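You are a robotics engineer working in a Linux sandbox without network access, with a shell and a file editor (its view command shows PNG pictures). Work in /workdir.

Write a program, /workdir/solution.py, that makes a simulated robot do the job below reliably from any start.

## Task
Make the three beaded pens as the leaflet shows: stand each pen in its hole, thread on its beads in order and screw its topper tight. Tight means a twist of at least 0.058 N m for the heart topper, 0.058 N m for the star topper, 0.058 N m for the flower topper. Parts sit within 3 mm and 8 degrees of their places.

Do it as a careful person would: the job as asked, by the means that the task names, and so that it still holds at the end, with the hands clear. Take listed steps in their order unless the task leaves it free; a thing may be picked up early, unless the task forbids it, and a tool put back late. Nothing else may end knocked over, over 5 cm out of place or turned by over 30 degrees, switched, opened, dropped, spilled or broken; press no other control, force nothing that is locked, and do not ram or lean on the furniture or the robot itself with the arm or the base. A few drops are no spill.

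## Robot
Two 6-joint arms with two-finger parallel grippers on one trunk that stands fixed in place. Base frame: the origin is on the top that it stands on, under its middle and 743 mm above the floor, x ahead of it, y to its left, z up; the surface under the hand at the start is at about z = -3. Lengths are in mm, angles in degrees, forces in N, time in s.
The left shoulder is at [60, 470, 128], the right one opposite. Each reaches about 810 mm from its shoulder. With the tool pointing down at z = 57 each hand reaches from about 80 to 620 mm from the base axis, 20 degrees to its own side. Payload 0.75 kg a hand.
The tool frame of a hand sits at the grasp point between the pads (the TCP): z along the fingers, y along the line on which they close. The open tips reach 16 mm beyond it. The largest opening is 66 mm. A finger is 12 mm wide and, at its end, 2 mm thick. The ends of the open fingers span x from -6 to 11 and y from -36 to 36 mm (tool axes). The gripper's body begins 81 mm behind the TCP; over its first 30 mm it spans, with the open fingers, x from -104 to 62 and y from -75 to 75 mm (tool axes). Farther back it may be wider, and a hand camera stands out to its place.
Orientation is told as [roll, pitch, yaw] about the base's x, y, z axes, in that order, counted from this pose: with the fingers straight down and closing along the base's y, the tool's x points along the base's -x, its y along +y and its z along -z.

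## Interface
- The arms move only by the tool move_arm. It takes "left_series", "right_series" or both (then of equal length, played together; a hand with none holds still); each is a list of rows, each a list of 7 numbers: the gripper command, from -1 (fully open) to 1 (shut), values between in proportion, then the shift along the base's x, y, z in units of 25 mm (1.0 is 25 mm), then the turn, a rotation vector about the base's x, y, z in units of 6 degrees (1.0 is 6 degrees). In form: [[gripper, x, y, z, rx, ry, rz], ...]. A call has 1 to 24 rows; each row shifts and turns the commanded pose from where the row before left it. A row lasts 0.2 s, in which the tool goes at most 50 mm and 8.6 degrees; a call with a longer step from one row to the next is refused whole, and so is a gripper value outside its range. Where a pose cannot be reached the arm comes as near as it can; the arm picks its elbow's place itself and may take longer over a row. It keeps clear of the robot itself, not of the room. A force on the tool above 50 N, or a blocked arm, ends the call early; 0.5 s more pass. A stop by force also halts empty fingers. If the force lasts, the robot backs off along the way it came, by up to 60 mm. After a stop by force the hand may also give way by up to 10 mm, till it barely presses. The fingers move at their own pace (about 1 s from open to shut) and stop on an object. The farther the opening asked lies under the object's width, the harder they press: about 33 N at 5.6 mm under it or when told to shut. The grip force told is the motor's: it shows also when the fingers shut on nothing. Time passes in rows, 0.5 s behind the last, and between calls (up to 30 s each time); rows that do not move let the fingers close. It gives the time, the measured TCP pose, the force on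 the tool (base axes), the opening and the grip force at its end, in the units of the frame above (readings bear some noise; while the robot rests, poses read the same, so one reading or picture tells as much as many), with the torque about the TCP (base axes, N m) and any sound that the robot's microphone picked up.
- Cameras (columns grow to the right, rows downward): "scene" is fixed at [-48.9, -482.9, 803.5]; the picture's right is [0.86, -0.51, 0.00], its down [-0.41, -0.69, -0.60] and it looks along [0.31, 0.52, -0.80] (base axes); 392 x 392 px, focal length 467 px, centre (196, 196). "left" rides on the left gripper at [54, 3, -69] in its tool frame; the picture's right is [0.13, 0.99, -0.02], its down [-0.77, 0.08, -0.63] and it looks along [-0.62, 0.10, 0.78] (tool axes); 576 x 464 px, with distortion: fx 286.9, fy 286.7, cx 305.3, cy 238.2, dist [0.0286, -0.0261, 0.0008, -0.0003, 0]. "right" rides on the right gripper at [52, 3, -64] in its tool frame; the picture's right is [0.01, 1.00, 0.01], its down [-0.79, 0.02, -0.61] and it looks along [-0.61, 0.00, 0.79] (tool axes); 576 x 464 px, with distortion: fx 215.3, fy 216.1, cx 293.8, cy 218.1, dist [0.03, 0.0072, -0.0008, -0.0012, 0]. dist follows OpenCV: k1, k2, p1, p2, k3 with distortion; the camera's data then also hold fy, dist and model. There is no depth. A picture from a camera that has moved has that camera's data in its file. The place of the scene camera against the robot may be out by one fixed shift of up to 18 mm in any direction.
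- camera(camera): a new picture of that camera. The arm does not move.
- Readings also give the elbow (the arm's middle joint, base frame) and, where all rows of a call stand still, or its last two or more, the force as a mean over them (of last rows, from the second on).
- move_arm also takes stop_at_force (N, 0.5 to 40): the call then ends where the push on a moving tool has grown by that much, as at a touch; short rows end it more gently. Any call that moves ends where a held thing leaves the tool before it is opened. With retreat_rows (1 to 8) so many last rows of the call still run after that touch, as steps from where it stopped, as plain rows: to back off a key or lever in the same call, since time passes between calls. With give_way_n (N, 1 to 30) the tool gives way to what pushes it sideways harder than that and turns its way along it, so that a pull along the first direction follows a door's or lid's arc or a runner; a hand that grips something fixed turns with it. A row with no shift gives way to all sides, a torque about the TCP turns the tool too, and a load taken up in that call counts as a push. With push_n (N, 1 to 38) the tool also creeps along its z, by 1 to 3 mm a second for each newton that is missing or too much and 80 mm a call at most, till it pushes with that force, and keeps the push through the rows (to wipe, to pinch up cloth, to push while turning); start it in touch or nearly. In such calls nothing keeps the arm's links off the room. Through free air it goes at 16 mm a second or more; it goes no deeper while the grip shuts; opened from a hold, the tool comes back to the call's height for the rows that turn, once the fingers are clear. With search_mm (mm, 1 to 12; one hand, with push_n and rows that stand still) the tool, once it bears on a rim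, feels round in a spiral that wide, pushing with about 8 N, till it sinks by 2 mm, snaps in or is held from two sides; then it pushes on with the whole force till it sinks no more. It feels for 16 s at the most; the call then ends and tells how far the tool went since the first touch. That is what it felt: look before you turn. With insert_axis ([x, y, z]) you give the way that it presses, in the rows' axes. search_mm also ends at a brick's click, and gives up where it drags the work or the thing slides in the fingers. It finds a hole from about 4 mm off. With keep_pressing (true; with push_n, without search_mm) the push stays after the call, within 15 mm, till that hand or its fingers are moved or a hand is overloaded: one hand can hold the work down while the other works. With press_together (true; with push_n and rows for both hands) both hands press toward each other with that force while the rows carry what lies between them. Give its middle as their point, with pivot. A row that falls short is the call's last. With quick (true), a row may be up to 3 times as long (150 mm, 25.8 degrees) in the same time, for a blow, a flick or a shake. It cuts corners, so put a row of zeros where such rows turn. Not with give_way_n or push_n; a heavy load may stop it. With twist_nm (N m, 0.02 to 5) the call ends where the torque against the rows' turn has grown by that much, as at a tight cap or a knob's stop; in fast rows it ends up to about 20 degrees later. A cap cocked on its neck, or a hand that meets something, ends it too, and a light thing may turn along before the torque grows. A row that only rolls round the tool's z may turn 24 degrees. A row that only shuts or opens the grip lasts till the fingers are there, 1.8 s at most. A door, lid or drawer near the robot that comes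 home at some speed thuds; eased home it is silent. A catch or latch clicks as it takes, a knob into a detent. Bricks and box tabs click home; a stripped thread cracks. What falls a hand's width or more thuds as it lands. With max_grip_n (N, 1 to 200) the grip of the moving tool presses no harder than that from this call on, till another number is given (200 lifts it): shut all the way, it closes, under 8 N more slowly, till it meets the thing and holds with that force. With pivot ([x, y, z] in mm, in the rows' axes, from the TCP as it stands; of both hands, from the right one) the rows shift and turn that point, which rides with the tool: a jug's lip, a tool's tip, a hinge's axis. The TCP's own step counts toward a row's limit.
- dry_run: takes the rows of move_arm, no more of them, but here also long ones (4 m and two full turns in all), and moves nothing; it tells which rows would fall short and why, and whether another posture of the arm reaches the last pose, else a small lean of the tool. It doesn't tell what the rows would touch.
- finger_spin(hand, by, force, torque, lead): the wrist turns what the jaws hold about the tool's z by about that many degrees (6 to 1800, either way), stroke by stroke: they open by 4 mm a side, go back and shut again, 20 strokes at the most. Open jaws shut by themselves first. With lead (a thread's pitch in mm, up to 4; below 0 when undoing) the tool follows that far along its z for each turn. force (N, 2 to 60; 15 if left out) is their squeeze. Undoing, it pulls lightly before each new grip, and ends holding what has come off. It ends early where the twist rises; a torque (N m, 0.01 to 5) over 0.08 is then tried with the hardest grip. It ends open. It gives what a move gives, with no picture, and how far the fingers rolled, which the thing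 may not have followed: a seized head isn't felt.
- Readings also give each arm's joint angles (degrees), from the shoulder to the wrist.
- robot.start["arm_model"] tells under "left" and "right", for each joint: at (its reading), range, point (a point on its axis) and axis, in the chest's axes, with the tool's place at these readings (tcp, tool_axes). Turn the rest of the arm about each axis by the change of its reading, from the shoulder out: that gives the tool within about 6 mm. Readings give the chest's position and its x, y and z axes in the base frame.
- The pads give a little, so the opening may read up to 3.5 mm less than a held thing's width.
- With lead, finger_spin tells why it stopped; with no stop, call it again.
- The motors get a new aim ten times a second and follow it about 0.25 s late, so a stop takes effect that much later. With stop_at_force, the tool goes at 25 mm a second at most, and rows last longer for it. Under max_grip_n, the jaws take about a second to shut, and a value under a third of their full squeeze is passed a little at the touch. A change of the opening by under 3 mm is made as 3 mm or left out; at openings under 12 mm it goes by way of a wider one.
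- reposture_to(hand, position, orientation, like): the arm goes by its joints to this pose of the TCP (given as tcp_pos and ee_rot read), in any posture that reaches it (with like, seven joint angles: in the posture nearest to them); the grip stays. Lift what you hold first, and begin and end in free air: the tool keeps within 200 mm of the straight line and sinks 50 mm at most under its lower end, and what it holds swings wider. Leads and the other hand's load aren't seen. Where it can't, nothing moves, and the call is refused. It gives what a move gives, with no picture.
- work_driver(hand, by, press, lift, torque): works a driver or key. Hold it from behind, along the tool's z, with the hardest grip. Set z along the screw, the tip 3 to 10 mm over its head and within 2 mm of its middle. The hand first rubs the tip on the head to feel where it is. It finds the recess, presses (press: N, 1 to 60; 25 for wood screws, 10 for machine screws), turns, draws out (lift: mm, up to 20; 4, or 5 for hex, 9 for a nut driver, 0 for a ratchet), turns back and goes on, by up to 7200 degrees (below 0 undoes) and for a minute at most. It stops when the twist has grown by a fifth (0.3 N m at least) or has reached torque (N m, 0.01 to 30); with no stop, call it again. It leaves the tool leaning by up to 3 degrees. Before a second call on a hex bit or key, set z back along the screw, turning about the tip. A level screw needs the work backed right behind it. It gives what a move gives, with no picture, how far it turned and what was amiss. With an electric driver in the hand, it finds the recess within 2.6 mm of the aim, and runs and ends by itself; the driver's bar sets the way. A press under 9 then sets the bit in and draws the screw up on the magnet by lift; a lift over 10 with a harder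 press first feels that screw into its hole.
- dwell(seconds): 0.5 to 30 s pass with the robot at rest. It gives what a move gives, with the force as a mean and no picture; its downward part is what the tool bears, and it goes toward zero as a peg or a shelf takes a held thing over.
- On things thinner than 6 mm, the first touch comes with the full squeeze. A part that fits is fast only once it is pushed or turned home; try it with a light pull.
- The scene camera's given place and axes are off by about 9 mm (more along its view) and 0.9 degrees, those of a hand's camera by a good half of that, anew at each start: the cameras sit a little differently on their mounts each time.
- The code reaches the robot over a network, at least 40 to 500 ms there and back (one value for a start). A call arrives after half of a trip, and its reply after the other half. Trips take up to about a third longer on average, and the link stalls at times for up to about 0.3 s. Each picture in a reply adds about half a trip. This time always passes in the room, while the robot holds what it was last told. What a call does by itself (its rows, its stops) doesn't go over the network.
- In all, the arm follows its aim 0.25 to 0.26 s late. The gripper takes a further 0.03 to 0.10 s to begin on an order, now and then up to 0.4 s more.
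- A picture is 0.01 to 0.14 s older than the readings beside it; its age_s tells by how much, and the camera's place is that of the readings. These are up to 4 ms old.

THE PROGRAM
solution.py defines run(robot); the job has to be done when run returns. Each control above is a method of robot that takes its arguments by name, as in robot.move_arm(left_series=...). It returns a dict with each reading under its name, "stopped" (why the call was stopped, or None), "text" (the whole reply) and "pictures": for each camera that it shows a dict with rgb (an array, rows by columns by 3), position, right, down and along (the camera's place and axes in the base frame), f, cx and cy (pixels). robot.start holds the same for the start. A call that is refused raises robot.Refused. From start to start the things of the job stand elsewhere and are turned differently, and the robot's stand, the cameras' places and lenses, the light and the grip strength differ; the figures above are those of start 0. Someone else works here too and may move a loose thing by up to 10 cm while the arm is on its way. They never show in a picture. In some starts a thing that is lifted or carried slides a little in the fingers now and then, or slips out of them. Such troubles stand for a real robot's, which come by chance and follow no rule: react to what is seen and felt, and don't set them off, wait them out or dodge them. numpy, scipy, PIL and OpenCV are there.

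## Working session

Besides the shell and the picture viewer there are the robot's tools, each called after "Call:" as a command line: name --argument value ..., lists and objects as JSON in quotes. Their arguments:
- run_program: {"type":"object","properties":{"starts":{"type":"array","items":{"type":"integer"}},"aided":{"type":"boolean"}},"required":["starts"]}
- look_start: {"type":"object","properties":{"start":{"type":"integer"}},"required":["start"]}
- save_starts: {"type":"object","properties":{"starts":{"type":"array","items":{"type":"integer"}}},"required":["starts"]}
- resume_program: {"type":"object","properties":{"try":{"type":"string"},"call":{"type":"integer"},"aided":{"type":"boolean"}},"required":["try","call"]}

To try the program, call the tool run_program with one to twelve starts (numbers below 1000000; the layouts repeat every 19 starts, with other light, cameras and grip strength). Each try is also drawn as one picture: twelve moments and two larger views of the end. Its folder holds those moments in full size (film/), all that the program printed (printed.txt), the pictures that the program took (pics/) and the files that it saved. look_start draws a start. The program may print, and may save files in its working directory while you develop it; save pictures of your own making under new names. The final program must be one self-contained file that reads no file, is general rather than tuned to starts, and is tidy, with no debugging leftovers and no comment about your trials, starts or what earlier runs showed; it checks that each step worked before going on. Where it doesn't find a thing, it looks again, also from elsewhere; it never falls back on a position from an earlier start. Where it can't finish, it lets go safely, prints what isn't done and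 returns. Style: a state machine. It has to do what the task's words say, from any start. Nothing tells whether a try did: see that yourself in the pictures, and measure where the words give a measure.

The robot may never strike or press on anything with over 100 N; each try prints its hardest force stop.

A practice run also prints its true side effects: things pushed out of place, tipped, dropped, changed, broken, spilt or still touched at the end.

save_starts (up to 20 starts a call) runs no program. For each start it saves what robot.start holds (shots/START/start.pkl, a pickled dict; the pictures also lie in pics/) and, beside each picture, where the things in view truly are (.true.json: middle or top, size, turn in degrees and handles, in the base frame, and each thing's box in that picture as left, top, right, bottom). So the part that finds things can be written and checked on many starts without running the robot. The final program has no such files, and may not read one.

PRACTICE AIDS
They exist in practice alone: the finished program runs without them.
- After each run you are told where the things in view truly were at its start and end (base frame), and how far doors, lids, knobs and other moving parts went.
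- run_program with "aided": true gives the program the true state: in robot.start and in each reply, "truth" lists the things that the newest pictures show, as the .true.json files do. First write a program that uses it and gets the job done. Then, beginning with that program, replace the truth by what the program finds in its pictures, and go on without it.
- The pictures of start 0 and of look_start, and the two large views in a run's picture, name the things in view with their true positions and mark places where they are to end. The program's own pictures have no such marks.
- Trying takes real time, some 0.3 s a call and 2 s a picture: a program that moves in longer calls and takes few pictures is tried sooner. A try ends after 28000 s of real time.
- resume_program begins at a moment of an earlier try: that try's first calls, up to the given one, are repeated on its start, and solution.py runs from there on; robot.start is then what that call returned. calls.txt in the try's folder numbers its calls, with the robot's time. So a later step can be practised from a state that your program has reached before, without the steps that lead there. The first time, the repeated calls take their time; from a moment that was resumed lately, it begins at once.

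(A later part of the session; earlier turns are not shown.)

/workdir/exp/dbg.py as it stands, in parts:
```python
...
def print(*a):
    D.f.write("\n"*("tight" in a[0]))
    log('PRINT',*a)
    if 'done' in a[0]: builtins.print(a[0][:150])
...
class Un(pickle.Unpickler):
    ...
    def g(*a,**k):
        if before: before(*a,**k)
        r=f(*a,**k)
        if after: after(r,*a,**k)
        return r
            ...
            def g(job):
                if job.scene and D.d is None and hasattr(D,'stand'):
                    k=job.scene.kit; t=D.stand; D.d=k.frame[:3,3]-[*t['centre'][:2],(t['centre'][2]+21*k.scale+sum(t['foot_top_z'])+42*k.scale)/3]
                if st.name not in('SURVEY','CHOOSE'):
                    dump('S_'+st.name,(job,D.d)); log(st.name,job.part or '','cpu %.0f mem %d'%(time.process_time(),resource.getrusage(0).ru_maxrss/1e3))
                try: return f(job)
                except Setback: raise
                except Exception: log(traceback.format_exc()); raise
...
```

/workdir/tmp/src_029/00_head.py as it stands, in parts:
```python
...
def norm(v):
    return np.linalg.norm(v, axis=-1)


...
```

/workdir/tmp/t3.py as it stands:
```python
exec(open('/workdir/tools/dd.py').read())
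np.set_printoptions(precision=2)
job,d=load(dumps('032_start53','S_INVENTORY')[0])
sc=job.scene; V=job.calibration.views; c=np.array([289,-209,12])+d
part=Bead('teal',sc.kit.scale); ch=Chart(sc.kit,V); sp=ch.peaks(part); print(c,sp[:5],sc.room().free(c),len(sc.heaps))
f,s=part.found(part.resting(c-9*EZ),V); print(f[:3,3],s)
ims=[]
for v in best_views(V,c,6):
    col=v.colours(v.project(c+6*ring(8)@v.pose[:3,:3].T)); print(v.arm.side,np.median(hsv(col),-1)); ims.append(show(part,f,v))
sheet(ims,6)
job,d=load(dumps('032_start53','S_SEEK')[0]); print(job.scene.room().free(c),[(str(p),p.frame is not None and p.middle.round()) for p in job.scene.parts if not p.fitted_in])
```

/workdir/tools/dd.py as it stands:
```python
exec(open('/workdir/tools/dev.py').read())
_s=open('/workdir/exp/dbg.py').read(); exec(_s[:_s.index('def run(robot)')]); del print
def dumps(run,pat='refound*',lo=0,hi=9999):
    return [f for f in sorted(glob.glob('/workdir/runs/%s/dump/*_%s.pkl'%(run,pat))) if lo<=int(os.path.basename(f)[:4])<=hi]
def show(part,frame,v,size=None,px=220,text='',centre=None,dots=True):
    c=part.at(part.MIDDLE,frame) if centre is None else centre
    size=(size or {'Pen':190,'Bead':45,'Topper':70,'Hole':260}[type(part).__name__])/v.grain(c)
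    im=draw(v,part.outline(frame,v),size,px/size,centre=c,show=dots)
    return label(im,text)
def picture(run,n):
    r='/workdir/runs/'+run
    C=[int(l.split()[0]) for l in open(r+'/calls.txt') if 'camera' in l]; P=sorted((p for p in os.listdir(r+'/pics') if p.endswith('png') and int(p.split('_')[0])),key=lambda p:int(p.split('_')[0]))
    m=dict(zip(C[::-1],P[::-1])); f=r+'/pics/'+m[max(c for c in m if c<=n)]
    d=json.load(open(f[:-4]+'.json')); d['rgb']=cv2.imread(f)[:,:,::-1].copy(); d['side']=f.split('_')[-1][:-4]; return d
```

View /workdir/tmp/m.png

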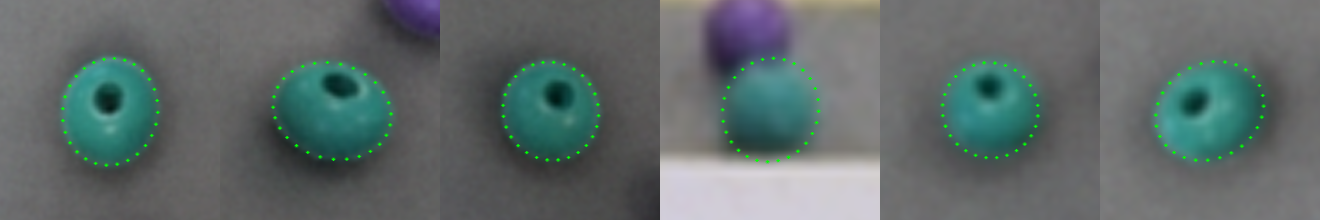

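```bash
cd /workdir && cat src/40_kit.py; cat >> tmp/t3.py <<'E'
for i,b in enumerate(job.scene.balls): g=norm(b[:,:3]-c)-b[:,3]; print(i,len(b),g.min(),b[g.argmin()])
E
python3 tmp/t3.py | tail -8
```

```text
# --------------------------------------------------------------------------- the board and the stand

HOLE_PITCH, HOLE_RADIUS = 68.0, 6.2
STAND_HALF, STAND_HEIGHT = np.array([32.0, 105.0]), 42.0
BOARD_HALF, BOARD_HEIGHT = np.array([110.0, 290.0]), 12.0
BOARD_PINS = [*itertools.product((-65, 0, 65), (-150, -203, -256)), *itertools.product((-82,), (-60, 0, 60))]


def hole_rays(view):
    """Rays to the dark spots that have a hole's size at about the stand's height."""
    light = cv2.GaussianBlur(view.rgb.max(2), (0, 0), 0.8)
    around = cv2.morphologyEx(light, cv2.MORPH_CLOSE, np.ones((31, 31), np.uint8))
    _, labels, stats, centres = cv2.connectedComponentsWithStats((light < 0.5 * around).astype(np.uint8))
    likely = (stats[:, 4] > 8) & (stats[:, 4] < 900) & view.shows(centres) & (view.rays(centres)[:, 2] < -0.4)
    for label in np.flatnonzero(likely):
        spot = view.on_plane(np.argwhere(labels == label)[:, ::-1], 50 * EZ)
        widths = 4 * np.sqrt(np.abs(np.linalg.eigvalsh(np.cov(spot[:, :2].T))))
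        if 8.5 < widths.min() and widths.max() < 16:
            yield view.place, unit(spot.mean(0) - view.place), spot.mean(0)


def stand_outline(eye):
    holes = [circle(eye, EY * k * HOLE_PITCH, HOLE_RADIUS, 16) for k in (1, 0, -1)]
    foot, facing = rectangle(eye, STAND_HALF, 0.6 - STAND_HEIGHT, 6)
    return Outline.joined([*holes, rectangle(eye, STAND_HALF, 0, 16)[0], foot.only(facing)])


class Kit:
    """Where the stand and its board are. The frame lies on the stand, at its middle hole."""

    def __init__(self, views):
        holes = self.find_holes(views)
        along = holes[0] - holes[2]
        self.frame = pose(about(2, np.arctan2(-along[0], along[1])), holes.mean(0))
        self.scale = norm(along) / 2 / HOLE_PITCH
        fit = Fit(views, self.outline, [2, 2, 2, 0.01, 0.01, 0.02, 0.01])
        if fit.share < 0.6:
            raise Setback("the stand does not match its pictures")
        self.frame, self.scale = nudged(self.frame, fit.values), self.scale + fit.values[6]
        self.board_frame = self.frame @ pose(place=-EZ * STAND_HEIGHT * self.scale)

    @staticmethod
    def find_holes(views):
        found = [ray for view in views for ray in hole_rays(view)]
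        if len(found) < 6:
            raise Setback("the stand's holes are not to be seen")
        origins, rays, spots = np.moveaxis(found, 1, 0)
        near, holes = norm(spots[:, None] - spots) < 12, []
        while near.sum(1).max() >= 2 and len(holes) < 8:
            group = near[near.sum(1).argmax()].copy()
            holes.append(meet(origins[group], rays[group]))
            near[group] = near[:, group] = False
        for three in itertools.combinations(holes, 3):
            a, b, c = sorted(three, key=lambda hole: -hole[1])
            if norm(a + c - 2 * b) < 8 and abs(norm(a - c) / 2 / HOLE_PITCH - 1) < 0.15:
                return np.array([a, b, c])
        raise Setback("the stand's holes are not to be seen")

    def outline(self, values, view):
        frame, scale = nudged(self.frame, values), self.scale + values[6]
        board, facing = rectangle(eye_in(frame, scale, view), BOARD_HALF, -STAND_HEIGHT - 0.4, 16)
        board = board.placed(frame, scale)
        return Outline.joined([stand_outline(eye_in(frame, scale, view)).placed(frame, scale),
                               board.only(~facing & ~self.hides(view.place, board.points))])

    def tune_colours(self, arm, views):
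        """Sets a camera's gains to show the board as a middle grey, and its paints to differ from the table."""
        spots = self.spot(np.random.default_rng(0).uniform(-1, 1, (900, 3)) * [190, 380, 0])
        spots[:, 2] = self.floor(spots)
        views = [view for view in views if view.arm is arm]
        colours = np.array([view.colours(view.project(spots)) for view in views]) / arm.gains
        seen = np.array([view.shows(view.project(spots)) & ~self.hides(view.place, spots) for view in views])
        board, table = (np.median(colours[seen & (spots[:, 2] == level)], 0) for level in (self.board, self.table))
        arm.gains, arm.clarity = (0.5 / board).astype(np.float32), 1 - 0.7 * ramp(board.max(), 190, 60)
        arm.table_colour = table * arm.gains
        hue, saturation, _ = hsv(arm.table_colour)
        for paint in WOODY_PAINTS:
            middle, tolerance, pale = arm.palette[paint, :3]
            if abs((hue - middle + 180) % 360 - 180) < tolerance + 5:
                arm.palette[paint, 2] = max(pale, saturation + 0.08)

    def level(self):
        """Takes the stand's top as level. Returns the small turn that this means for all else."""
        change = turned(np.eye(4), swing(self.frame[:3, 2], EZ), self.frame[:3, 3])
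        self.frame, self.board_frame = change @ self.frame, change @ self.board_frame
        return change

    @property
    def top(self):
        return self.frame[2, 3]

    @property
    def board(self):
        return self.top - STAND_HEIGHT * self.scale

    @property
    def table(self):
        return self.board - BOARD_HEIGHT * self.scale

    def spot(self, local):
        return apply(self.frame, np.multiply(local, self.scale))

    def local(self, points):
        return apply(inverse(self.frame), points) / self.scale

    def stand_box(self, margin=0.0):
        half = np.r_[STAND_HALF, STAND_HEIGHT] * self.scale
        return self.frame @ pose(place=-EZ * half[2]), half + margin

    def board_box(self):
        return self.board_frame @ pose(place=-EZ * 50), np.r_[BOARD_HALF * self.scale, 50]

    def pin_balls(self):
        pins = np.concatenate([ball_row([x, y, 2], [x, y, 8.5], 1.6, 3) for x, y in BOARD_PINS])
        return moved_balls(self.board_frame, pins * self.scale)

    def hides(self, eye, points):
        return Room(boxes=[self.stand_box(2)]).hides(eye, points)

    def floor(self, points):
        """The height of the surface at the places of points."""
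        over = [np.all(np.abs(apply(inverse(frame), points)[..., :2]) < half * self.scale, -1)
                for frame, half in ((self.frame, STAND_HALF), (self.board_frame, BOARD_HALF))]
        return np.select(over, [self.top, self.board], self.table)


0 15 299.1139319113661 [ 0.  0.  0. 60.]
1 480 197.4123923515586 [ 420.   -380.     22.18   16.  ]
2 36 -0.4267489454296365 [ 289.69 -210.58   12.25    1.57]
3 3 646.4706515456157 [ 60.  469.9  20.   72. ]
4 3 275.3529443713054 [  60.  -470.1   20.    72. ]
5 12 389.5249127613532 [230.81 178.94  15.95   4.5 ]
6 12 337.87860245224107 [235.11 127.33  16.27   4.5 ]
7 12 441.45698249132624 [226.19 230.76  16.15   4.5 ]
```

```bash
cd /workdir && ls && wc -l src/*.py && cat build.sh && cat src/55_chart.py src/60_room.py
```

```text
build.sh
exp
pics
runs
shots
solution.py
src
start0
tmp
tools
   139 src/00_head.py
    45 src/05_colours.py
   317 src/10_arm.py
   248 src/20_camera.py
   151 src/30_fit.py
   126 src/40_kit.py
    67 src/45_leaflet.py
   562 src/50_parts.py
    91 src/55_chart.py
   145 src/60_room.py
   188 src/65_scene.py
   175 src/70_plan.py
   263 src/75_hands.py
   342 src/80_job.py
  2859 total
#!/bin/bash
# build.sh [final | resume-file]
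cd /workdir
cat src/*.py | cat -s | python3 -c "
import sys,re
s=sys.stdin.read()
s=re.sub(r'\n+(?=(class |def |# -----))',lambda m:'\n\n\n',s)
s=re.sub(r'(# -----[^\n]*)\n+',r'\1\n\n',s)
s=re.sub(r'(\n    [^\n]*)\n\n(?=[A-Z#])',r'\1\n\n\n',s)
sys.stdout.write(s)" > solution.py
if [ "$1" != final ]; then echo "RESUME='${1:+/workdir/$1}'" >> solution.py; cat exp/dbg.py >> solution.py; fi
python3 -m pyflakes solution.py 2>/dev/null | head; python3 -c "import ast;ast.parse(open('solution.py').read())"

# --------------------------------------------------------------------------- finding parts

def clutter(kit, views):
    """Balls round the bulky things beside the board: whatever hides the table from every side."""
    cells = np.stack(np.meshgrid(np.arange(160, 560, 20), np.arange(-760, 761, 20),
                                 kit.table + np.arange(10, 131, 20), indexing="ij"), -1)
    looks, free = np.zeros((2,) + cells.shape[:3])
    for view in views:
        pixels = view.project(cells)
        colours, table = view.colours(pixels), view.arm.table_colour
        seen = view.shows(pixels) & (norm(cells - view.place) < 650)
        looks += seen
        free += seen & (angle_between(colours, table) < 3.5 * DEG) & (norm(colours) > 0.6 * norm(table))
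    solid = (looks > 0) & (free < 0.1 * looks) & (np.abs(kit.local(cells)[..., 1]) > BOARD_HALF[1] + 15)
    solid = np.logical_and.accumulate(ndimage.binary_opening(solid, np.ones((3, 3, 1))), 2)
    shell = cells[solid & ~ndimage.binary_erosion(solid)]
    return np.c_[shell, np.full(len(shell), 16.0)]


def standing_out(view, pixels, window):
    """Colours on a grid of pixels, and how much each differs from those round it."""
    colours = view.colours(pixels)
    ground = cv2.medianBlur((colours / view.arm.gains).round().astype(np.uint8), window) * view.arm.gains
    return colours, ground, contrast(colours, ground)


class Chart:
    """A map of the paints that stand out just above the work surface in some views."""

    CELL = 3.0

    def __init__(self, kit, views=()):
        x, y = np.meshgrid(np.arange(-120, 660, self.CELL), np.arange(-660, 660, self.CELL), indexing="ij")
        self.spots = np.stack([x, y, 0 * x], -1)
        self.spots[..., 2] = kit.floor(self.spots)
        self.paints, self.weight = np.zeros(x.shape + (len(PAINTS),), np.float32), np.zeros(x.shape, np.float32)
        self.views, self.given_up, self.ruled_out = [], np.zeros(x.shape, bool), np.zeros(x.shape, bool)
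        for view in views:
            self.add(view)

    def add(self, view):
        self.views.append(view)
        points = self.spots + 9 * EZ
        away, pixels = points - view.place, view.project(points)
        seen = (norm(away) < 520) & (-unit(away)[..., 2] > 0.42) & view.shows(pixels)
        seen[seen] = ~view.hiding.hides(view.place, points[seen])
        if seen.any():
            colours, ground, difference = (field[seen] for field in standing_out(view, pixels, 23))
            suits = view.likeness(colours[:, None], np.arange(len(PAINTS)))
            suits *= ramp(difference, 0.07, 0.08)[:, None]
            suits[:, PAINT["white"]] *= colours.min(-1) > 0.9 * ground.min(-1)
            weight = np.minimum(view.grain(points[seen]) ** -2.0, 3) * unit(away[seen])[:, 2] ** 2 * view.arm.clarity ** 2
            self.paints[seen] += suits * weight[:, None]
            self.weight[seen] += weight

    def peaks(self, part):
        """The spots at which a part's paint shows, the clearest first."""
        share = self.paints[..., PAINT[part.colour]] / np.maximum(self.weight, 1e-3)
        near, wide = (ndimage.gaussian_filter(share, k * part.BULK / self.CELL) for k in (0.5, 2))
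        blob = near - 0.8 * wide
        found = (blob == ndimage.maximum_filter(blob, 7)) & (blob > 0.05) & ~self.ruled_out
        return self.spots[found][np.argsort(-blob[found])]

    def find(self, part, room, least=None):
        """The frame of a part that lies outside all things of a room and scores at least so much, or None."""
        spots = self.peaks(part)
        best, best_score = None, least or part.LIKELY
        spots = spots[room.free(spots + 9 * EZ) > 3]
        for guesses in itertools.chain(map(part.resting, spots[:14]), map(part.propped, spots[:4])):
            frame, score = part.found(guesses, self.views)
            if score > best_score and room.free(part.at(part.MIDDLE, frame)) > 3:
                best, best_score = frame, score
            if best_score > part.LIKELY + 0.15:
                break
        return best

    def rule_out(self, point):
        self.ruled_out |= norm(self.spots[..., :2] - point[:2]) < 20

    def blank(self, near, room):
        """The nearest free spot that no view has shown yet, or None; each is offered once."""
        blank = ndimage.binary_erosion((self.weight < 0.05) & ~self.given_up, np.ones((4, 4)))
        spots = self.spots[::3, ::3][blank[::3, ::3]]
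        spots = spots[np.argsort(norm(spots - near))]
        for some in np.array_split(spots, len(spots) // 500 + 1):
            for spot in some[room.free(some + 9 * EZ) > 8][:1]:
                self.given_up |= norm(self.spots - spot) < 40
                return spot
        return None

# --------------------------------------------------------------------------- keeping clear of things

def finger_balls():
    balls = []
    for z in (15.2, 13, 10, 6, 1, -5, -12, -21, -32, -45, -60):
        x0, x1, y0, y1 = (np.interp(-z, -FINGER_SECTIONS[:, 0], column) for column in FINGER_SECTIONS[:, 1:].T)
        radius, y = (y1 - y0) / 2, (y0 + y1) / 2
        balls.append(ball_row([x0 + 0.8 * radius, y, z], [x1 - 0.8 * radius, y, z], radius, 3))
    return np.concatenate(balls)


FINGER_BALLS = finger_balls()
BODY_BALLS = np.r_[ball_row([0, -60, -88], [0, 60, -88], 28, 5), ball_row([-4, -30, -114], [-4, 30, -114], 39, 2),
                   ball_row([50, 0, -82], [46, 0, -112], 19, 2), ball_row([-88, 0, -118], [-55, 0, -125], 36, 2),
                   ball_row([0, 0, -155], [0, 0, -205], 45, 2)]
TRUNK_BALLS = np.r_[ball_row([0, 0, 0], [0, 0, 30], 60, 2), ball_row([0, 0, 90], [0, 0, 690], 42, 13)]
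# An arm's foot, from the point of the base plane under its shoulder.
FOOT_BALLS = ball_row([0, 0, 20], [0, 0, 130], 72, 3)
FOOT_BOXES = np.array([[112, 108, 1], [102, 62, 11], [62, 102, 11]])


def hand_balls(opening):
    finger = FINGER_BALLS + [0, opening / 2, 0, 0]
    return np.r_[finger, finger * [1, -1, 1, 1], BODY_BALLS]


def tip_balls(opening):
    hand = hand_balls(opening)
    return hand[hand[:, 2] > 0]


def arm_balls(arm, q, carried):
    """Balls round the forearm and round what is fixed in the tool frame, for rows of joint angles."""
    elbow, wrist, tool = arm.links.chain(q)
    forearm = apply(arm.base, np.linspace(wrist, elbow, 7, axis=-2)[..., 1:, :])
    forearm = np.concatenate([forearm, np.full(forearm.shape[:-1] + (1,), 48.0)], -1)
    return np.concatenate([moved_balls(arm.base @ tool, carried), forearm], -2)


class Room:
    """What one arm has to keep clear of: the table, boxes and balls."""

    def __init__(self, table=-np.inf, boxes=(), balls=()):
        self.table, self.balls = table, np.concatenate([np.zeros((0, 4)), *balls])
        self.boxes = [(inverse(frame), half) for frame, half in boxes]

    def hides(self, eye, points):
        """Whether a box or ball lies between an eye and points."""
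        hidden = np.zeros(points.shape[:-1], bool)
        for back, half in self.boxes:
            hidden |= crosses_box(apply(back, eye), apply(back, points), half)
        flat = points.reshape(-1, 3)
        if not len(flat) or not len(self.balls):
            return hidden
        middle = flat.mean(0)
        aside = norm(across(self.balls[:, :3] - eye, unit(middle - eye))) - self.balls[:, 3]
        return hidden | crosses_balls(eye, points, self.balls[aside < norm(flat - middle).max()])

    def clearance(self, balls):
        """The least gap that each set of balls leaves."""
        sets = balls.reshape((-1,) + balls.shape[-2:])
        gaps = [self.gaps(sets[k:k + 20]).min(-1) for k in range(0, len(sets), 20)]
        return np.concatenate(gaps + [np.zeros(0)]).reshape(balls.shape[:-2])

    def gaps(self, balls):
        return self.free(balls[..., :3]) - balls[..., 3]

    def free(self, points):
        """How far points are from the nearest thing; balls over 70 mm away may be left out."""
        centres = points.reshape(-1, 3)
        gaps = centres[:, 2] - self.table
        for back, half in self.boxes:
            beyond = np.abs(apply(back, centres)) - half
            gaps = np.minimum(gaps, norm(np.maximum(beyond, 0)) + np.minimum(beyond.max(-1), 0))
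        near = self.balls[np.all((self.balls[:, :3] > centres.min(0, initial=1e6) - 70 - self.balls[:, 3:])
                                 & (self.balls[:, :3] < centres.max(0, initial=-1e6) + 70 + self.balls[:, 3:]), 1)]
        if len(near):
            gaps = np.minimum(gaps, (cdist(centres, near[:, :3]) - near[:, 3]).min(1))
        return gaps.reshape(points.shape[:-1])


class Route:
    """The search for a free joint path from where an arm is to a goal."""

    LEVERS = np.array([550, 550, 400, 200, 200, 100])   # roughly how far each joint moves the hand per radian

    def __init__(self, room, arm, carried, goal):
        self.room, self.arm, self.carried, self.ends = room, arm, carried, np.array([arm.joints, goal])
        self.end_balls = arm_balls(arm, self.ends, carried)
        self.end_gaps = room.gaps(self.end_balls)

    def corners(self):
        """The path's corners after its start, or None: straight or over the top if possible, else by a random search."""
        start, goal = self.ends
        low, high = sorted(self.arm.forward(self.ends)[:, 2, 3])
        ways = [[]] + [[self.arm.raised(q, z) for q in self.ends] for z in (low + 40, high + 30, 170, 240, 320)]
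        for margin, vias in itertools.product((14, 8), ways):
            path = [start, *vias, goal]
            if all(self.joins(a, b, margin) for a, b in zip(path, path[1:])):
                return path[1:]
        for margin in (8, 4):
            path = self.grown(margin)
            if path:
                return self.shortened(path, margin)[1:]
        return None

    def advance(self, start, end, margin):
        """How far toward end the margin holds, which near the path's ends may be as small as it is there."""
        path = np.linspace(start, end, int(np.abs(end - start) @ self.LEVERS / 12) + 2)
        for first in range(1, len(path), 12):
            balls = arm_balls(self.arm, path[first:first + 12], self.carried)
            allowed = np.min(self.end_gaps - 2 + 0.15 * norm(balls[:, None] - self.end_balls), 1)
            blocked = np.any(self.room.gaps(balls) < np.minimum(allowed, margin), -1)
            if blocked.any():
                return path[first + blocked.argmax() - 1]
        return end

    def joins(self, start, end, margin):
        return self.advance(start, end, margin) is end

    def grown(self, margin):
        """A path found by growing random trees from both ends till they meet, or None."""
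        arm, rng = self.arm, np.random.default_rng(0)
        trees = [[[end]] for end in self.ends]
        low, high = arm.links.low + arm.offsets + 8 * DEG, arm.links.high + arm.offsets - 8 * DEG
        for step in range(400):
            near = trees[step % 2][rng.integers(len(trees[step % 2]))][-1]
            target = near + rng.random() ** 2 * (rng.normal(size=6) * 150 / self.LEVERS + 0.3 * (arm.rest - near))
            target, branches = np.clip(target, low, high), [None, None]
            for which in (step % 2, 1 - step % 2):
                branch = min(trees[which], key=lambda branch: np.abs(branch[-1] - target) @ self.LEVERS)
                target = self.advance(branch[-1], target, margin)
                branches[which] = [*branch, target]
                if np.any(target != branch[-1]):
                    trees[which].append(branches[which])
            if branches[0][-1] is branches[1][-1]:
                return branches[0] + branches[1][-2::-1]
        return None

    def shortened(self, path, margin):
        if len(path) < 3:
            return path
        farthest = next(k for k in range(len(path) - 1, 0, -1) if k == 1 or self.joins(path[0], path[k], margin))
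        return path[:1] + self.shortened(path[farthest:], margin)
```

```bash
cd /workdir && cat src/65_scene.py
```

```text
# --------------------------------------------------------------------------- the work place

def cheapest(bounds, extra, limit=1200):
    """The index of the least of bounds + extra(indices) and that sum; extra is worked out only as needed."""
    order = np.argsort(bounds)[:limit]
    order = order[np.isfinite(bounds[order])]
    best, least = None, np.inf
    for first in range(0, len(order), 20):
        some = order[first:first + 20]
        if bounds[some[0]] >= least:
            break
        costs = bounds[some] + extra(some)
        if costs.min() < least:
            best, least = some[costs.argmin()], costs.min()
    return best, least


def crowding(gaps, least, ample):
    """A cost that grows as gaps fall under ample, and is infinite under least."""
    return np.where(gaps < least, np.inf, 2.5 * np.maximum(ample - gaps, 0) / (ample - least))


def elevation(directions):
    return np.arcsin(unit(directions)[..., 2])


def rising(degrees):
    """A wish for a camera at an elevation."""
    return lambda toward: 3 * np.abs(elevation(toward) - degrees * DEG)


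class Scene:
    """All that is known of the work place, with the moves and looks that keep clear of it."""

    def __init__(self, arms, kit, leaflet, heaps):
        self.arms, self.kit, self.leaflet, self.parts = arms, kit, leaflet, []
        feet = [pose(place=arm.links.shoulder * [1, 1, 0]) for arm in arms]
        self.boxes = [leaflet.box()] + [(foot, half) for foot in feet for half in FOOT_BOXES]
        self.heaps = heaps
        self.last_eyes, self.shunned_eyes = [], []      # where the cameras looked from just now, and before setbacks
        self.balls = [TRUNK_BALLS, heaps, kit.pin_balls()] + [moved_balls(foot, FOOT_BALLS) for foot in feet]

    def other(self, arm):
        return self.arms[1 - self.arms.index(arm)]

    def nearest_first(self, point):
        return sorted(self.arms, key=lambda arm: norm(arm.links.shoulder - point))

    @staticmethod
    def carried(arm):
        """Balls round a hand and its load, in the tool frame."""
        hand = hand_balls(arm.opening)
        return np.r_[hand, arm.load.balls(arm.hold)] if arm.load else hand

    def part_balls(self, without=(), wobble=0.0):
        held = [arm.load for arm in self.arms]
        return [part.balls() + [0, 0, 0, wobble * bool(part.fitted_in)] for part in self.parts
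                if part.frame is not None and part not in held and part not in without]

    def ground(self):
        return Room(self.kit.table, [self.kit.board_box()])

    def room(self, without=(), more=(), ground=True):
        """Everything but the arms and some parts; more is a list of further balls."""
        boxes = self.boxes + [self.kit.stand_box()] + [self.kit.board_box()] * ground
        return Room(self.kit.table if ground else -np.inf, boxes, [*self.balls, *self.part_balls(without, 3), *more])

    def beside(self, arm, margin=8):
        """Balls round the other arm."""
        other = self.other(arm)
        return arm_balls(other, other.joints, self.carried(other)) + [0, 0, 0, margin]

    def route(self, arm, goal):
        return Route(self.room(more=[self.beside(arm)]), arm, self.carried(arm), goal).corners()

    def go(self, arm, goal):
        """Takes an arm to a posture by a free way; if need be, the other one makes room unless it is busy."""
        if not np.isfinite(goal).all():
            raise Setback(f"the {arm.side} arm cannot reach there")
        corners, other = self.route(arm, goal), self.other(arm)
        if not corners and other.idle:
            other.move(self.route(other, other.rest) or [other.joints])
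            corners = self.route(arm, goal)
        if not corners:
            raise Setback(f"the {arm.side} arm finds no free way")
        arm.move(corners)
        if not arm.aim_known or arm.miss(arm.forward(goal)) > 5:
            arm.set_aim(goal)

    def park(self, arm):
        if np.abs(arm.joints - arm.rest).max() > 5 * DEG:
            self.go(arm, arm.rest)

    def screens(self, arm):
        """What may block an arm's view."""
        other = self.other(arm)
        return Room(boxes=[self.kit.stand_box(-1.5), self.leaflet.box()],
                    balls=[TRUNK_BALLS - [0, 0, 0, 8], arm_balls(other, other.joints, hand_balls(other.opening) + [0, 0, 0, 2])])

    def look(self, arm):
        view = arm.look()
        view.hiding = self.screens(arm)
        self.last_eyes = [*self.last_eyes[-1:], view.place]
        return view

    def shun_last_views(self):
        self.last_eyes, self.shunned_eyes = [], self.shunned_eyes[-4:] + self.last_eyes

    def vantage(self, arm, points, wish, distances, without, more):
        """The posture from which an arm best sees some points, and its cost.

        wish gives the cost of each direction from the points to the camera.
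        """
        headings, pitches, sights, distance = np.array(list(itertools.product(
            np.arange(0, 360, 15) * DEG, np.arange(-36, 61, 12) * DEG, np.array([14, 30]) * DEG, distances))).T
        axes = tool_axes(headings, pitches)
        toward = -(axes @ about(1, -sights))[..., 2]
        middle = points.mean(0)
        eyes = middle + toward * distance[:, None]
        q = arm.solve(pose(axes, eyes - axes @ arm.eye[:3, 3]))
        room, screens = self.room(more=[self.beside(arm, 15), *more]), self.screens(arm)
        parts, hand = Room(balls=[*self.part_balls(without), self.heaps]), hand_balls(FULL_OPENING)

        def hindrance(some):
            hidden = np.array([np.mean(screens.hides(eye, points) | parts.hides(eye, points)) for eye in eyes[some]])
            return crowding(room.clearance(arm_balls(arm, q[some], hand)), 12, 24) + np.where(hidden > 0.6, np.inf, 8 * hidden)

        travel = np.nan_to_num(np.abs(q - arm.joints).max(-1))
        against_leaflet = Room(boxes=[self.leaflet.box()]).hides(middle, middle - toward * (
            (middle[2] - self.kit.table) / np.maximum(toward[:, 2:], 0.1)))
        shunned = sum(np.exp(-(norm(eyes - eye) / 70) ** 2) for eye in self.shunned_eyes)
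        best, cost = cheapest(0.6 * arm.strain(q) + 0.3 * travel + wish(toward) + np.abs(distance - distances[0]) / 60
                              + 0.8 * against_leaflet + 1.5 * shunned, hindrance)
        return (None if best is None else q[best]), cost

    def turn_to(self, arms, points, wish, distances=(150, 185, 225, 290), without=(), more=()):
        """Takes the best placed of some free arms to a vantage on some points. Returns that arm, or None."""
        arm, (q, _) = min(((arm, self.vantage(arm, points, wish, distances, without, more)) for arm in arms),
                          key=lambda choice: choice[1][1])
        if q is None:
            return None
        self.go(arm, q)
        if arm.opening < FULL_OPENING - 8:
            arm.open()
        return arm

    def new_view(self, points, views=(), wish=rising(50), **options):
        """A view of some points from another side than that of some views."""
        def apart(toward):
            angles = [angle_between(toward, view.place - points.mean(0)) for view in views]
            return wish(toward) + 4 * sum(np.exp(-(angle / (45 * DEG)) ** 2) for angle in angles)

        arm = self.turn_to([arm for arm in self.arms if arm.idle], points, apart, **options)
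        if arm is None:
            raise Setback("no hand can get a view")
        return self.look(arm)

    def two_views(self, points, **options):
        first = self.new_view(points, **options)
        return [first, self.new_view(points, [first], **options)]

    def examine(self, part, views=()):
        """Looks closely at a loose part, beyond some views, and refits it. Tells whether it is there."""
        points = part.middle + part.BULK * np.r_[0.7 * ring(4), [0.5 * EZ]]
        views = list(views) or [self.new_view(points, wish=part.aspect, without=[part])]
        for wish in (part.aspect, rising(30), rising(30), rising(45), rising(25)):
            views.append(self.new_view(points, views, wish, without=[part]))
            frame, score = part.refound([view.amended(balls=self.part_balls([part])) for view in views], part.SPREAD)
            if score < part.POSSIBLE:
                return False
            part.frame = part.fitted(part.righted(frame, views), views, part.SPREAD)[0]
            if part.axis_seen(views) and score > part.LIKELY + 0.1:
                break
        self.refresh_near(part, views)
        return part.axis_seen(views) or score > part.LIKELY

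    def refresh_near(self, part, views):
        """Looks among some views for the loose neighbours of a part that are not where they were."""
        chart = None
        for other in self.parts:
            if other is part or other.fitted_in or other.frame is not None and (
                    norm(other.middle - part.middle) > 150 or other.match(other.frame, views, 2.2) > 0.3):
                continue
            chart = chart or Chart(self.kit, views)
            frame = chart.find(other, self.room([other]), other.LIKELY + 0.1)
            other.frame = other.frame if frame is None else frame
```

```bash
cd /workdir && cat src/80_job.py src/40_kit.py
```

```text
# --------------------------------------------------------------------------- the job

# Where the left hand looks round from: x, y, z and heading, pitch and lean in degrees. The right hand mirrors it.
LOOKOUTS = np.array([
    (250, 350, 250, 0, -10, 0), (390, 330, 280, 0, -3, 0), (400, 170, 285, 0, -5, -15), (370, 30, 265, 0, -3, -30),
    (290, 40, 200, 0, 15, -20), (290, 70, 200, -20, 50, 0), (260, 150, 200, -40, 20, 0), (200, 60, 210, 0, -15, -10),
    (150, 220, 210, 10, -18, 0), (250, 200, 130, -50, 0, 0), (310, 200, 150, -90, 10, 0), (300, 100, 150, -70, 35, 0),
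    (330, 50, 140, -5, 30, -10), (290, 100, 150, 25, 10, -15), (280, 250, 170, -30, 30, 20)], float)


class State(Enum):
    SURVEY = auto()         # calibrate the arms, find the stand and the leaflet
    READ = auto()           # read the colours off the leaflet
    INVENTORY = auto()      # find the parts
    CHOOSE = auto()         # pick the next step
    LOCATE = auto()         # look closely at the part
    SEEK = auto()           # search for a part that is not where it was
    TAKE = auto()
    SET_DOWN = auto()       # lay the part where it can be taken better
    FIT = auto()
    CHECK = auto()          # see that the part sits in its place
    TIGHTEN = auto()
    FACE = auto()           # see that the topper looks to the front
    RECOVER = auto()        # get the hands clear after a setback
    REVIEW = auto()         # find the stand anew
    FINISH = auto()
    DONE = auto()


class Build:
    """One pen in the making."""

    KINDS = (Pen, Bead, Bead, Bead, Topper)
    PATIENCE = 14       # setbacks in one step after which the pen is left as it is

    def __init__(self, hole, colours):
        self.hole, self.colours, self.parts = hole, colours, []
        self.tight = self.facing = False
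        self.setbacks = 0

    @property
    def pen(self):
        return self.parts[0]

    @property
    def seat(self):
        return self.pen if self.parts else self.hole

    @property
    def complete(self):
        return len(self.parts) == len(self.KINDS)

    def needs(self, part):
        level = len(self.parts)
        return not part.fitted_in and isinstance(part, self.KINDS[level]) and part.colour == self.colours[level]

    def add(self, part):
        part.fitted_in = self.seat
        self.parts.append(part)
        self.pen.beads = self.parts[1:4]
        self.pen.put(self.pen.frame)

    def left_to_do(self):
        names = [str(kind(colour, 1.0)) for kind, colour in zip(self.KINDS, self.colours)]
        return ([f"fit the {name}" for name in names[len(self.parts):]] + [f"tighten the {names[-1]}"] * (not self.tight)
                + [f"turn the {names[-1]} to the front"] * (not self.facing))


class Job:
    """The state machine. Each state is the method of its name, which returns the next state."""

    def __init__(self, robot):
        self.body = Body(robot)
        self.arms = self.body.arms
        self.calibration = Calibration(self.arms)
        self.scene = self.planner = None
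        self.builds, self.build, self.part = [], None, None
        self.tried_tools, self.taken_with = [], None    # the tool's poses in failed grasps and in the last good one
        self.detours = self.surveys = 0
        self.unchecked = self.stand_in_doubt = False

    def run(self, state=State.SURVEY):
        while state is not State.DONE:
            try:
                state = getattr(self, state.name.lower())()
            except (Setback, ValueError, cv2.error) as setback:
                print(f"{state.name.lower()}: {setback}")
                self.stand_in_doubt = isinstance(setback, SeatLost) and state is not State.REVIEW
                state = self.after_setback()

    def after_setback(self):
        if not self.build:
            return State.SURVEY if self.surveys < 3 else State.FINISH
        self.build.setbacks += 1
        self.scene.shun_last_views()
        return State.RECOVER if self.build.setbacks < Build.PATIENCE + 6 else State.FINISH

    @property
    def carrier(self):
        return next((arm for arm in self.arms if arm.load), None)

    def survey(self):
        elsewhere = self.surveys * np.array([-20, 25, 25, 0, 8, 0])
        self.surveys += 1
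        for arm in self.arms:
            arm.set_aim(arm.rest)
        for arm in self.arms:
            for lookout in (LOOKOUTS + elsewhere) * np.resize([1, arm.outward], 6):
                q = arm.solve(pose(tool_axes(*lookout[3:] * DEG), lookout[:3]))
                if np.isfinite(q).all():
                    arm.move([q])
                    self.calibration.add(arm.look())
            arm.move([arm.rest])
        self.calibration.solve()
        views = self.calibration.views
        kit = Kit(views)
        levelling = kit.level()
        for arm in self.arms:
            arm.base = levelling @ arm.base
        for view in views:
            view.locate()
            view.hiding = Room(boxes=[kit.stand_box(-1.5)])
        for arm in self.arms:
            kit.tune_colours(arm, views)
        self.scene = Scene(self.arms, kit, Leaflet(apply(levelling, self.calibration.points), kit), clutter(kit, views))
        self.planner = Planner(self.scene)
        return State.READ

    def read(self):
        scene, leaflet = self.scene, self.scene.leaflet
        recipe = leaflet.read(self.calibration.views)
        if not recipe:
            points = apply(leaflet.frame, np.c_[leaflet.FINISHED[:, 2], np.full(3, 15)])
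            closer = scene.two_views(points, wish=lambda toward: 5 * angle_between(toward, leaflet.frame[:3, 2]))
            recipe = leaflet.read(self.calibration.views + closer, 24 * DEG)
        if not recipe:
            raise Setback("the leaflet's colours are not clear")
        self.builds = [Build(Hole(scene.kit, index), colours) for index, colours in enumerate(recipe)]
        return State.INVENTORY

    def inventory(self):
        scene, kit = self.scene, self.scene.kit
        chart = Chart(kit, self.calibration.views)
        for kind, colours in ((Pen, PEN_COLOURS), (Bead, BEAD_COLOURS), (Topper, TOPPER_COLOURS)):
            for part in [kind(colour, kit.scale) for colour in colours]:
                part.frame, part.last_seen = chart.find(part, scene.room()), kit.frame[:3, 3]
                scene.parts.append(part)
                if kind is Pen and part.frame is not None and part.middle[2] > kit.board + 10:
                    scene.balls.append(part.cradle_balls())
        return State.CHOOSE

    def choose(self):
        """Takes the leaflet's steps in their order, each for all three pens; a loose topper is tightened at once."""
        builds = [build for build in self.builds[::-1] if build.left_to_do() and build.setbacks < Build.PATIENCE]
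        if not builds:
            return State.FINISH
        self.unchecked = False
        build = self.build = min(builds, key=lambda build: (build.tight or not build.complete, len(build.parts)))
        if build.complete:
            self.part = build.parts[-1]
            return State.FACE if build.tight else State.TIGHTEN
        spares = sorted(filter(build.needs, self.scene.parts),
                        key=lambda part: np.inf if part.frame is None else norm(part.middle - build.hole.middle))
        self.part = spares[build.setbacks // 5 % len(spares)]
        return State.SEEK if self.part.frame is None else State.LOCATE

    def locate(self):
        part = self.part
        if len(self.tried_tools) > 3:
            part.mistaken.append(part.middle)
        if len(self.tried_tools) > 3 or not self.scene.examine(part):
            part.lose()
            self.tried_tools = []
            raise Setback(f"the {part} has to be looked for anew")
        return State.TAKE

    def seek(self):
        scene, part = self.scene, self.part
        chart = Chart(scene.kit)
        for point in part.mistaken:
            chart.rule_out(point)
        spot = np.append(part.last_seen[:2], scene.kit.floor(part.last_seen))
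        while spot is not None and len(chart.views) < 40:
            arm = scene.turn_to(self.arms, spot[None] + 10 * EZ, rising(65), (260, 210, 320))
            if arm:
                chart.add(scene.look(arm))
                glimpse = chart.find(part, scene.room(), part.STAYED)
                if glimpse is not None:
                    point = part.at(part.MIDDLE, glimpse)
                    views = scene.two_views(point[None])
                    part.frame = Chart(scene.kit, views).find(part, scene.room(), part.POSSIBLE)
                    if part.frame is not None and scene.examine(part, views):
                        return State.TAKE
                    part.frame = None
                    chart.rule_out(point)
            spot = chart.blank(part.last_seen, scene.room())
        self.build.setbacks += 4
        self.unchecked, part.mistaken = True, []
        raise Setback(f"the {part} is nowhere to be seen")

    def take(self):
        part, seat, planner = self.part, self.build.seat, self.planner
        grasp, cost = planner.direct(part, seat, self.tried_tools)
        then = State.FIT
        if cost > 6 + 3 * (self.detours + len(self.tried_tools)):
            other = planner.detour(part, seat, [planner.grasps(arm, part, self.tried_tools) for arm in self.arms])[0]
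            grasp, then = (other, State.SET_DOWN) if other else (grasp, then)
        if not grasp:
            raise Setback(f"no hand can get at the {part}")
        self.tried_tools.append(grasp.tool)
        as_planned = pick_up(self.scene, part, grasp)
        self.tried_tools, self.taken_with = [], grasp.tool
        return then if as_planned else State.SET_DOWN

    def set_down(self):
        scene, arm, part = self.scene, self.carrier, self.part
        self.detours += 1
        self.build.setbacks += 1
        scene.park(scene.other(arm))
        part.frame = self.taken_with @ arm.hold
        frame = self.planner.detour(part, self.build.seat, [[present_grasp(arm)]])[1]
        put_down(scene, arm, part.frame if frame is None else frame)
        return State.CHOOSE

    def fit(self):
        arm, seat = self.carrier, self.build.seat
        tool = self.planner.placing(self.part, seat, [present_grasp(arm)])[1]
        if tool is None:
            return State.SET_DOWN
        Fitting(self.scene, arm, seat).run(tool)
        self.unchecked, arm.load, arm.way_out = True, None, -BACK_OFF * arm.tool[:3, 2]
        arm.withdraw()
        return State.CHECK

    def seen_on_seat(self):
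        """Looks at the pen in the making and refits it. Tells whether the part at hand is on it."""
        scene, build, part, seat = self.scene, self.build, self.part, self.build.seat
        part.frame = part.seated(seat)[0]
        views = scene.two_views(part.middle + np.outer([-20, 0, 20], EZ), wish=rising(28), without=[part, *build.parts])
        for thing, own in ((build.hole, []), (seat, build.parts[:4]))[:1 + bool(build.parts)]:
            thing.track([view.amended(balls=scene.part_balls(own)) for view in views])
        views = [view.amended(balls=scene.part_balls([part, seat])) for view in views]
        part.frame, score = part.refound(views, part.SPREAD / 2, part.seated(seat))
        return score > part.POSSIBLE and norm(across(part.middle - seat.at(seat.MOUTH), seat.axis)) < 6

    def check(self):
        build, part = self.build, self.part
        if not self.seen_on_seat():
            part.lose()
            self.unchecked = False
            raise Setback(f"the {part} is not in its place")
        build.add(part)
        if not build.complete:
            build.setbacks = 0
        self.detours, self.scene.shunned_eyes = 0, []
        return State.CHOOSE

    def tighten(self):
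        scene, build, pen, topper = self.scene, self.build, self.build.pen, self.part
        turner, tool = self.planner.screwing(pen, topper)
        holder = scene.other(turner)
        scene.park(turner)
        holder.open(BARREL_OPENING)
        scene.go(holder, holder.solve(drawn_back(tool)))
        holder.way_out = -BACK_OFF * tool[:3, 2]
        holder.slide(tool, 4)
        if not holder.shut_on(2 * pen.RADIUS * pen.scale, Turning.CLUTCH[0]):
            raise Setback(f"the fingers have missed the {pen}")
        if not self.seen_on_seat():
            build.parts.pop().lose()
            raise Setback(f"the {topper} has come off")
        turning = Turning(scene, turner, topper)
        twist = turning.tighten(holder, pen)
        print(f"the {topper} is tight at {twist:.2f} N m")
        build.tight, build.setbacks = True, 0
        holder.withdraw()
        turning.face(scene.kit.frame[:3, 0])
        turner.withdraw()
        scene.park(turner)
        scene.park(holder)
        return State.CHOOSE

    def face(self):
        scene, build, topper = self.scene, self.build, self.part
        if not self.seen_on_seat():
            raise Setback(f"the {topper} is not in its place")
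        build.facing = abs(off_front(topper.frame[:3, 1], scene.kit.frame[:3, 0])) < 4 * DEG
        if not build.facing:
            build.setbacks += 3
            for arm in self.planner.turners(topper)[:1]:
                scene.park(scene.other(arm))
                turning = Turning(scene, arm, topper)
                turning.grip()
                turning.face(scene.kit.frame[:3, 0])
                arm.withdraw()
        return State.CHOOSE

    def recover(self):
        arm, build, part = self.carrier, self.build, self.part
        if arm and not arm.has_load():
            arm.load, part.frame = None, arm.tool @ arm.hold
            part.lose()
            self.unchecked = norm(across(part.last_seen - build.hole.middle, EZ)) < 20
        for arm in sorted(self.arms, key=lambda arm: -arm.tool[2, 3]):
            arm.withdraw()
        if self.stand_in_doubt:
            return State.REVIEW
        if self.carrier:
            return State.FIT if build.setbacks % 3 and build.setbacks < Build.PATIENCE else State.SET_DOWN
        return State.CHECK if self.unchecked and build.setbacks < Build.PATIENCE else State.CHOOSE

    def review(self):
        scene, stand = self.scene, self.builds[1].hole
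        fitted, before = [part for build in self.builds for part in build.parts], stand.frame
        if self.carrier:
            scene.park(self.carrier)
        views = scene.two_views(stand.middle + 100 * ring(6), wish=rising(60), distances=(290, 250, 340), without=fitted)
        stand.track(views, stand.carried_off(views))
        for part in fitted:
            part.frame = stand.frame @ inverse(before) @ part.frame
        self.stand_in_doubt = False
        return State.RECOVER

    def put_back(self, arm):
        if arm.load:
            put_down(self.scene, arm, self.taken_with @ arm.hold)

    def finish(self):
        steps = [Arm.withdraw, self.put_back, Arm.let_go, self.scene.park] if self.scene else []
        for step, arm in itertools.product(steps, self.arms):
            try:
                step(arm)
            except Setback as setback:
                print(f"finish: {setback}")
        left = [task for build in self.builds for task in build.left_to_do()] if self.builds else ["all three pens"]
        print(f"not done: {', '.join(left)}" if left else "all three pens are done")
        return State.DONE


def run(robot):
    Job(robot).run()
# --------------------------------------------------------------------------- the board and the stand

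HOLE_PITCH, HOLE_RADIUS = 68.0, 6.2
STAND_HALF, STAND_HEIGHT = np.array([32.0, 105.0]), 42.0
BOARD_HALF, BOARD_HEIGHT = np.array([110.0, 290.0]), 12.0
BOARD_PINS = [*itertools.product((-65, 0, 65), (-150, -203, -256)), *itertools.product((-82,), (-60, 0, 60))]


def hole_rays(view):
    """Rays to the dark spots that have a hole's size at about the stand's height."""
    light = cv2.GaussianBlur(view.rgb.max(2), (0, 0), 0.8)
    around = cv2.morphologyEx(light, cv2.MORPH_CLOSE, np.ones((31, 31), np.uint8))
    _, labels, stats, centres = cv2.connectedComponentsWithStats((light < 0.5 * around).astype(np.uint8))
    likely = (stats[:, 4] > 8) & (stats[:, 4] < 900) & view.shows(centres) & (view.rays(centres)[:, 2] < -0.4)
    for label in np.flatnonzero(likely):
        spot = view.on_plane(np.argwhere(labels == label)[:, ::-1], 50 * EZ)
        widths = 4 * np.sqrt(np.abs(np.linalg.eigvalsh(np.cov(spot[:, :2].T))))
        if 8.5 < widths.min() and widths.max() < 16:
            yield view.place, unit(spot.mean(0) - view.place), spot.mean(0)


def stand_outline(eye):
    holes = [circle(eye, EY * k * HOLE_PITCH, HOLE_RADIUS, 16) for k in (1, 0, -1)]
    foot, facing = rectangle(eye, STAND_HALF, 0.6 - STAND_HEIGHT, 6)
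    return Outline.joined([*holes, rectangle(eye, STAND_HALF, 0, 16)[0], foot.only(facing)])


class Kit:
    """Where the stand and its board are. The frame lies on the stand, at its middle hole."""

    def __init__(self, views):
        holes = self.find_holes(views)
        along = holes[0] - holes[2]
        self.frame = pose(about(2, np.arctan2(-along[0], along[1])), holes.mean(0))
        self.scale = norm(along) / 2 / HOLE_PITCH
        fit = Fit(views, self.outline, [2, 2, 2, 0.01, 0.01, 0.02, 0.01])
        if fit.share < 0.6:
            raise Setback("the stand does not match its pictures")
        self.frame, self.scale = nudged(self.frame, fit.values), self.scale + fit.values[6]
        self.board_frame = self.frame @ pose(place=-EZ * STAND_HEIGHT * self.scale)

    @staticmethod
    def find_holes(views):
        found = [ray for view in views for ray in hole_rays(view)]
        if len(found) < 6:
            raise Setback("the stand's holes are not to be seen")
        origins, rays, spots = np.moveaxis(found, 1, 0)
        near, holes = norm(spots[:, None] - spots) < 12, []
        while near.sum(1).max() >= 2 and len(holes) < 8:
            group = near[near.sum(1).argmax()].copy()
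            holes.append(meet(origins[group], rays[group]))
            near[group] = near[:, group] = False
        for three in itertools.combinations(holes, 3):
            a, b, c = sorted(three, key=lambda hole: -hole[1])
            if norm(a + c - 2 * b) < 8 and abs(norm(a - c) / 2 / HOLE_PITCH - 1) < 0.15:
                return np.array([a, b, c])
        raise Setback("the stand's holes are not to be seen")

    def outline(self, values, view):
        frame, scale = nudged(self.frame, values), self.scale + values[6]
        board, facing = rectangle(eye_in(frame, scale, view), BOARD_HALF, -STAND_HEIGHT - 0.4, 16)
        board = board.placed(frame, scale)
        return Outline.joined([stand_outline(eye_in(frame, scale, view)).placed(frame, scale),
                               board.only(~facing & ~self.hides(view.place, board.points))])

    def tune_colours(self, arm, views):
        """Sets a camera's gains to show the board as a middle grey, and its paints to differ from the table."""
        spots = self.spot(np.random.default_rng(0).uniform(-1, 1, (900, 3)) * [190, 380, 0])
        spots[:, 2] = self.floor(spots)
        views = [view for view in views if view.arm is arm]
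        colours = np.array([view.colours(view.project(spots)) for view in views]) / arm.gains
        seen = np.array([view.shows(view.project(spots)) & ~self.hides(view.place, spots) for view in views])
        board, table = (np.median(colours[seen & (spots[:, 2] == level)], 0) for level in (self.board, self.table))
        arm.gains, arm.clarity = (0.5 / board).astype(np.float32), 1 - 0.7 * ramp(board.max(), 190, 60)
        arm.table_colour = table * arm.gains
        hue, saturation, _ = hsv(arm.table_colour)
        for paint in WOODY_PAINTS:
            middle, tolerance, pale = arm.palette[paint, :3]
            if abs((hue - middle + 180) % 360 - 180) < tolerance + 5:
                arm.palette[paint, 2] = max(pale, saturation + 0.08)

    def level(self):
        """Takes the stand's top as level. Returns the small turn that this means for all else."""
        change = turned(np.eye(4), swing(self.frame[:3, 2], EZ), self.frame[:3, 3])
        self.frame, self.board_frame = change @ self.frame, change @ self.board_frame
        return change

    @property
    def top(self):
        return self.frame[2, 3]

    @property
    def board(self):
        return self.top - STAND_HEIGHT * self.scale

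    @property
    def table(self):
        return self.board - BOARD_HEIGHT * self.scale

    def spot(self, local):
        return apply(self.frame, np.multiply(local, self.scale))

    def local(self, points):
        return apply(inverse(self.frame), points) / self.scale

    def stand_box(self, margin=0.0):
        half = np.r_[STAND_HALF, STAND_HEIGHT] * self.scale
        return self.frame @ pose(place=-EZ * half[2]), half + margin

    def board_box(self):
        return self.board_frame @ pose(place=-EZ * 50), np.r_[BOARD_HALF * self.scale, 50]

    def pin_balls(self):
        pins = np.concatenate([ball_row([x, y, 2], [x, y, 8.5], 1.6, 3) for x, y in BOARD_PINS])
        return moved_balls(self.board_frame, pins * self.scale)

    def hides(self, eye, points):
        return Room(boxes=[self.stand_box(2)]).hides(eye, points)

    def floor(self, points):
        """The height of the surface at the places of points."""
        over = [np.all(np.abs(apply(inverse(frame), points)[..., :2]) < half * self.scale, -1)
                for frame, half in ((self.frame, STAND_HALF), (self.board_frame, BOARD_HALF))]
        return np.select(over, [self.top, self.board], self.table)
```

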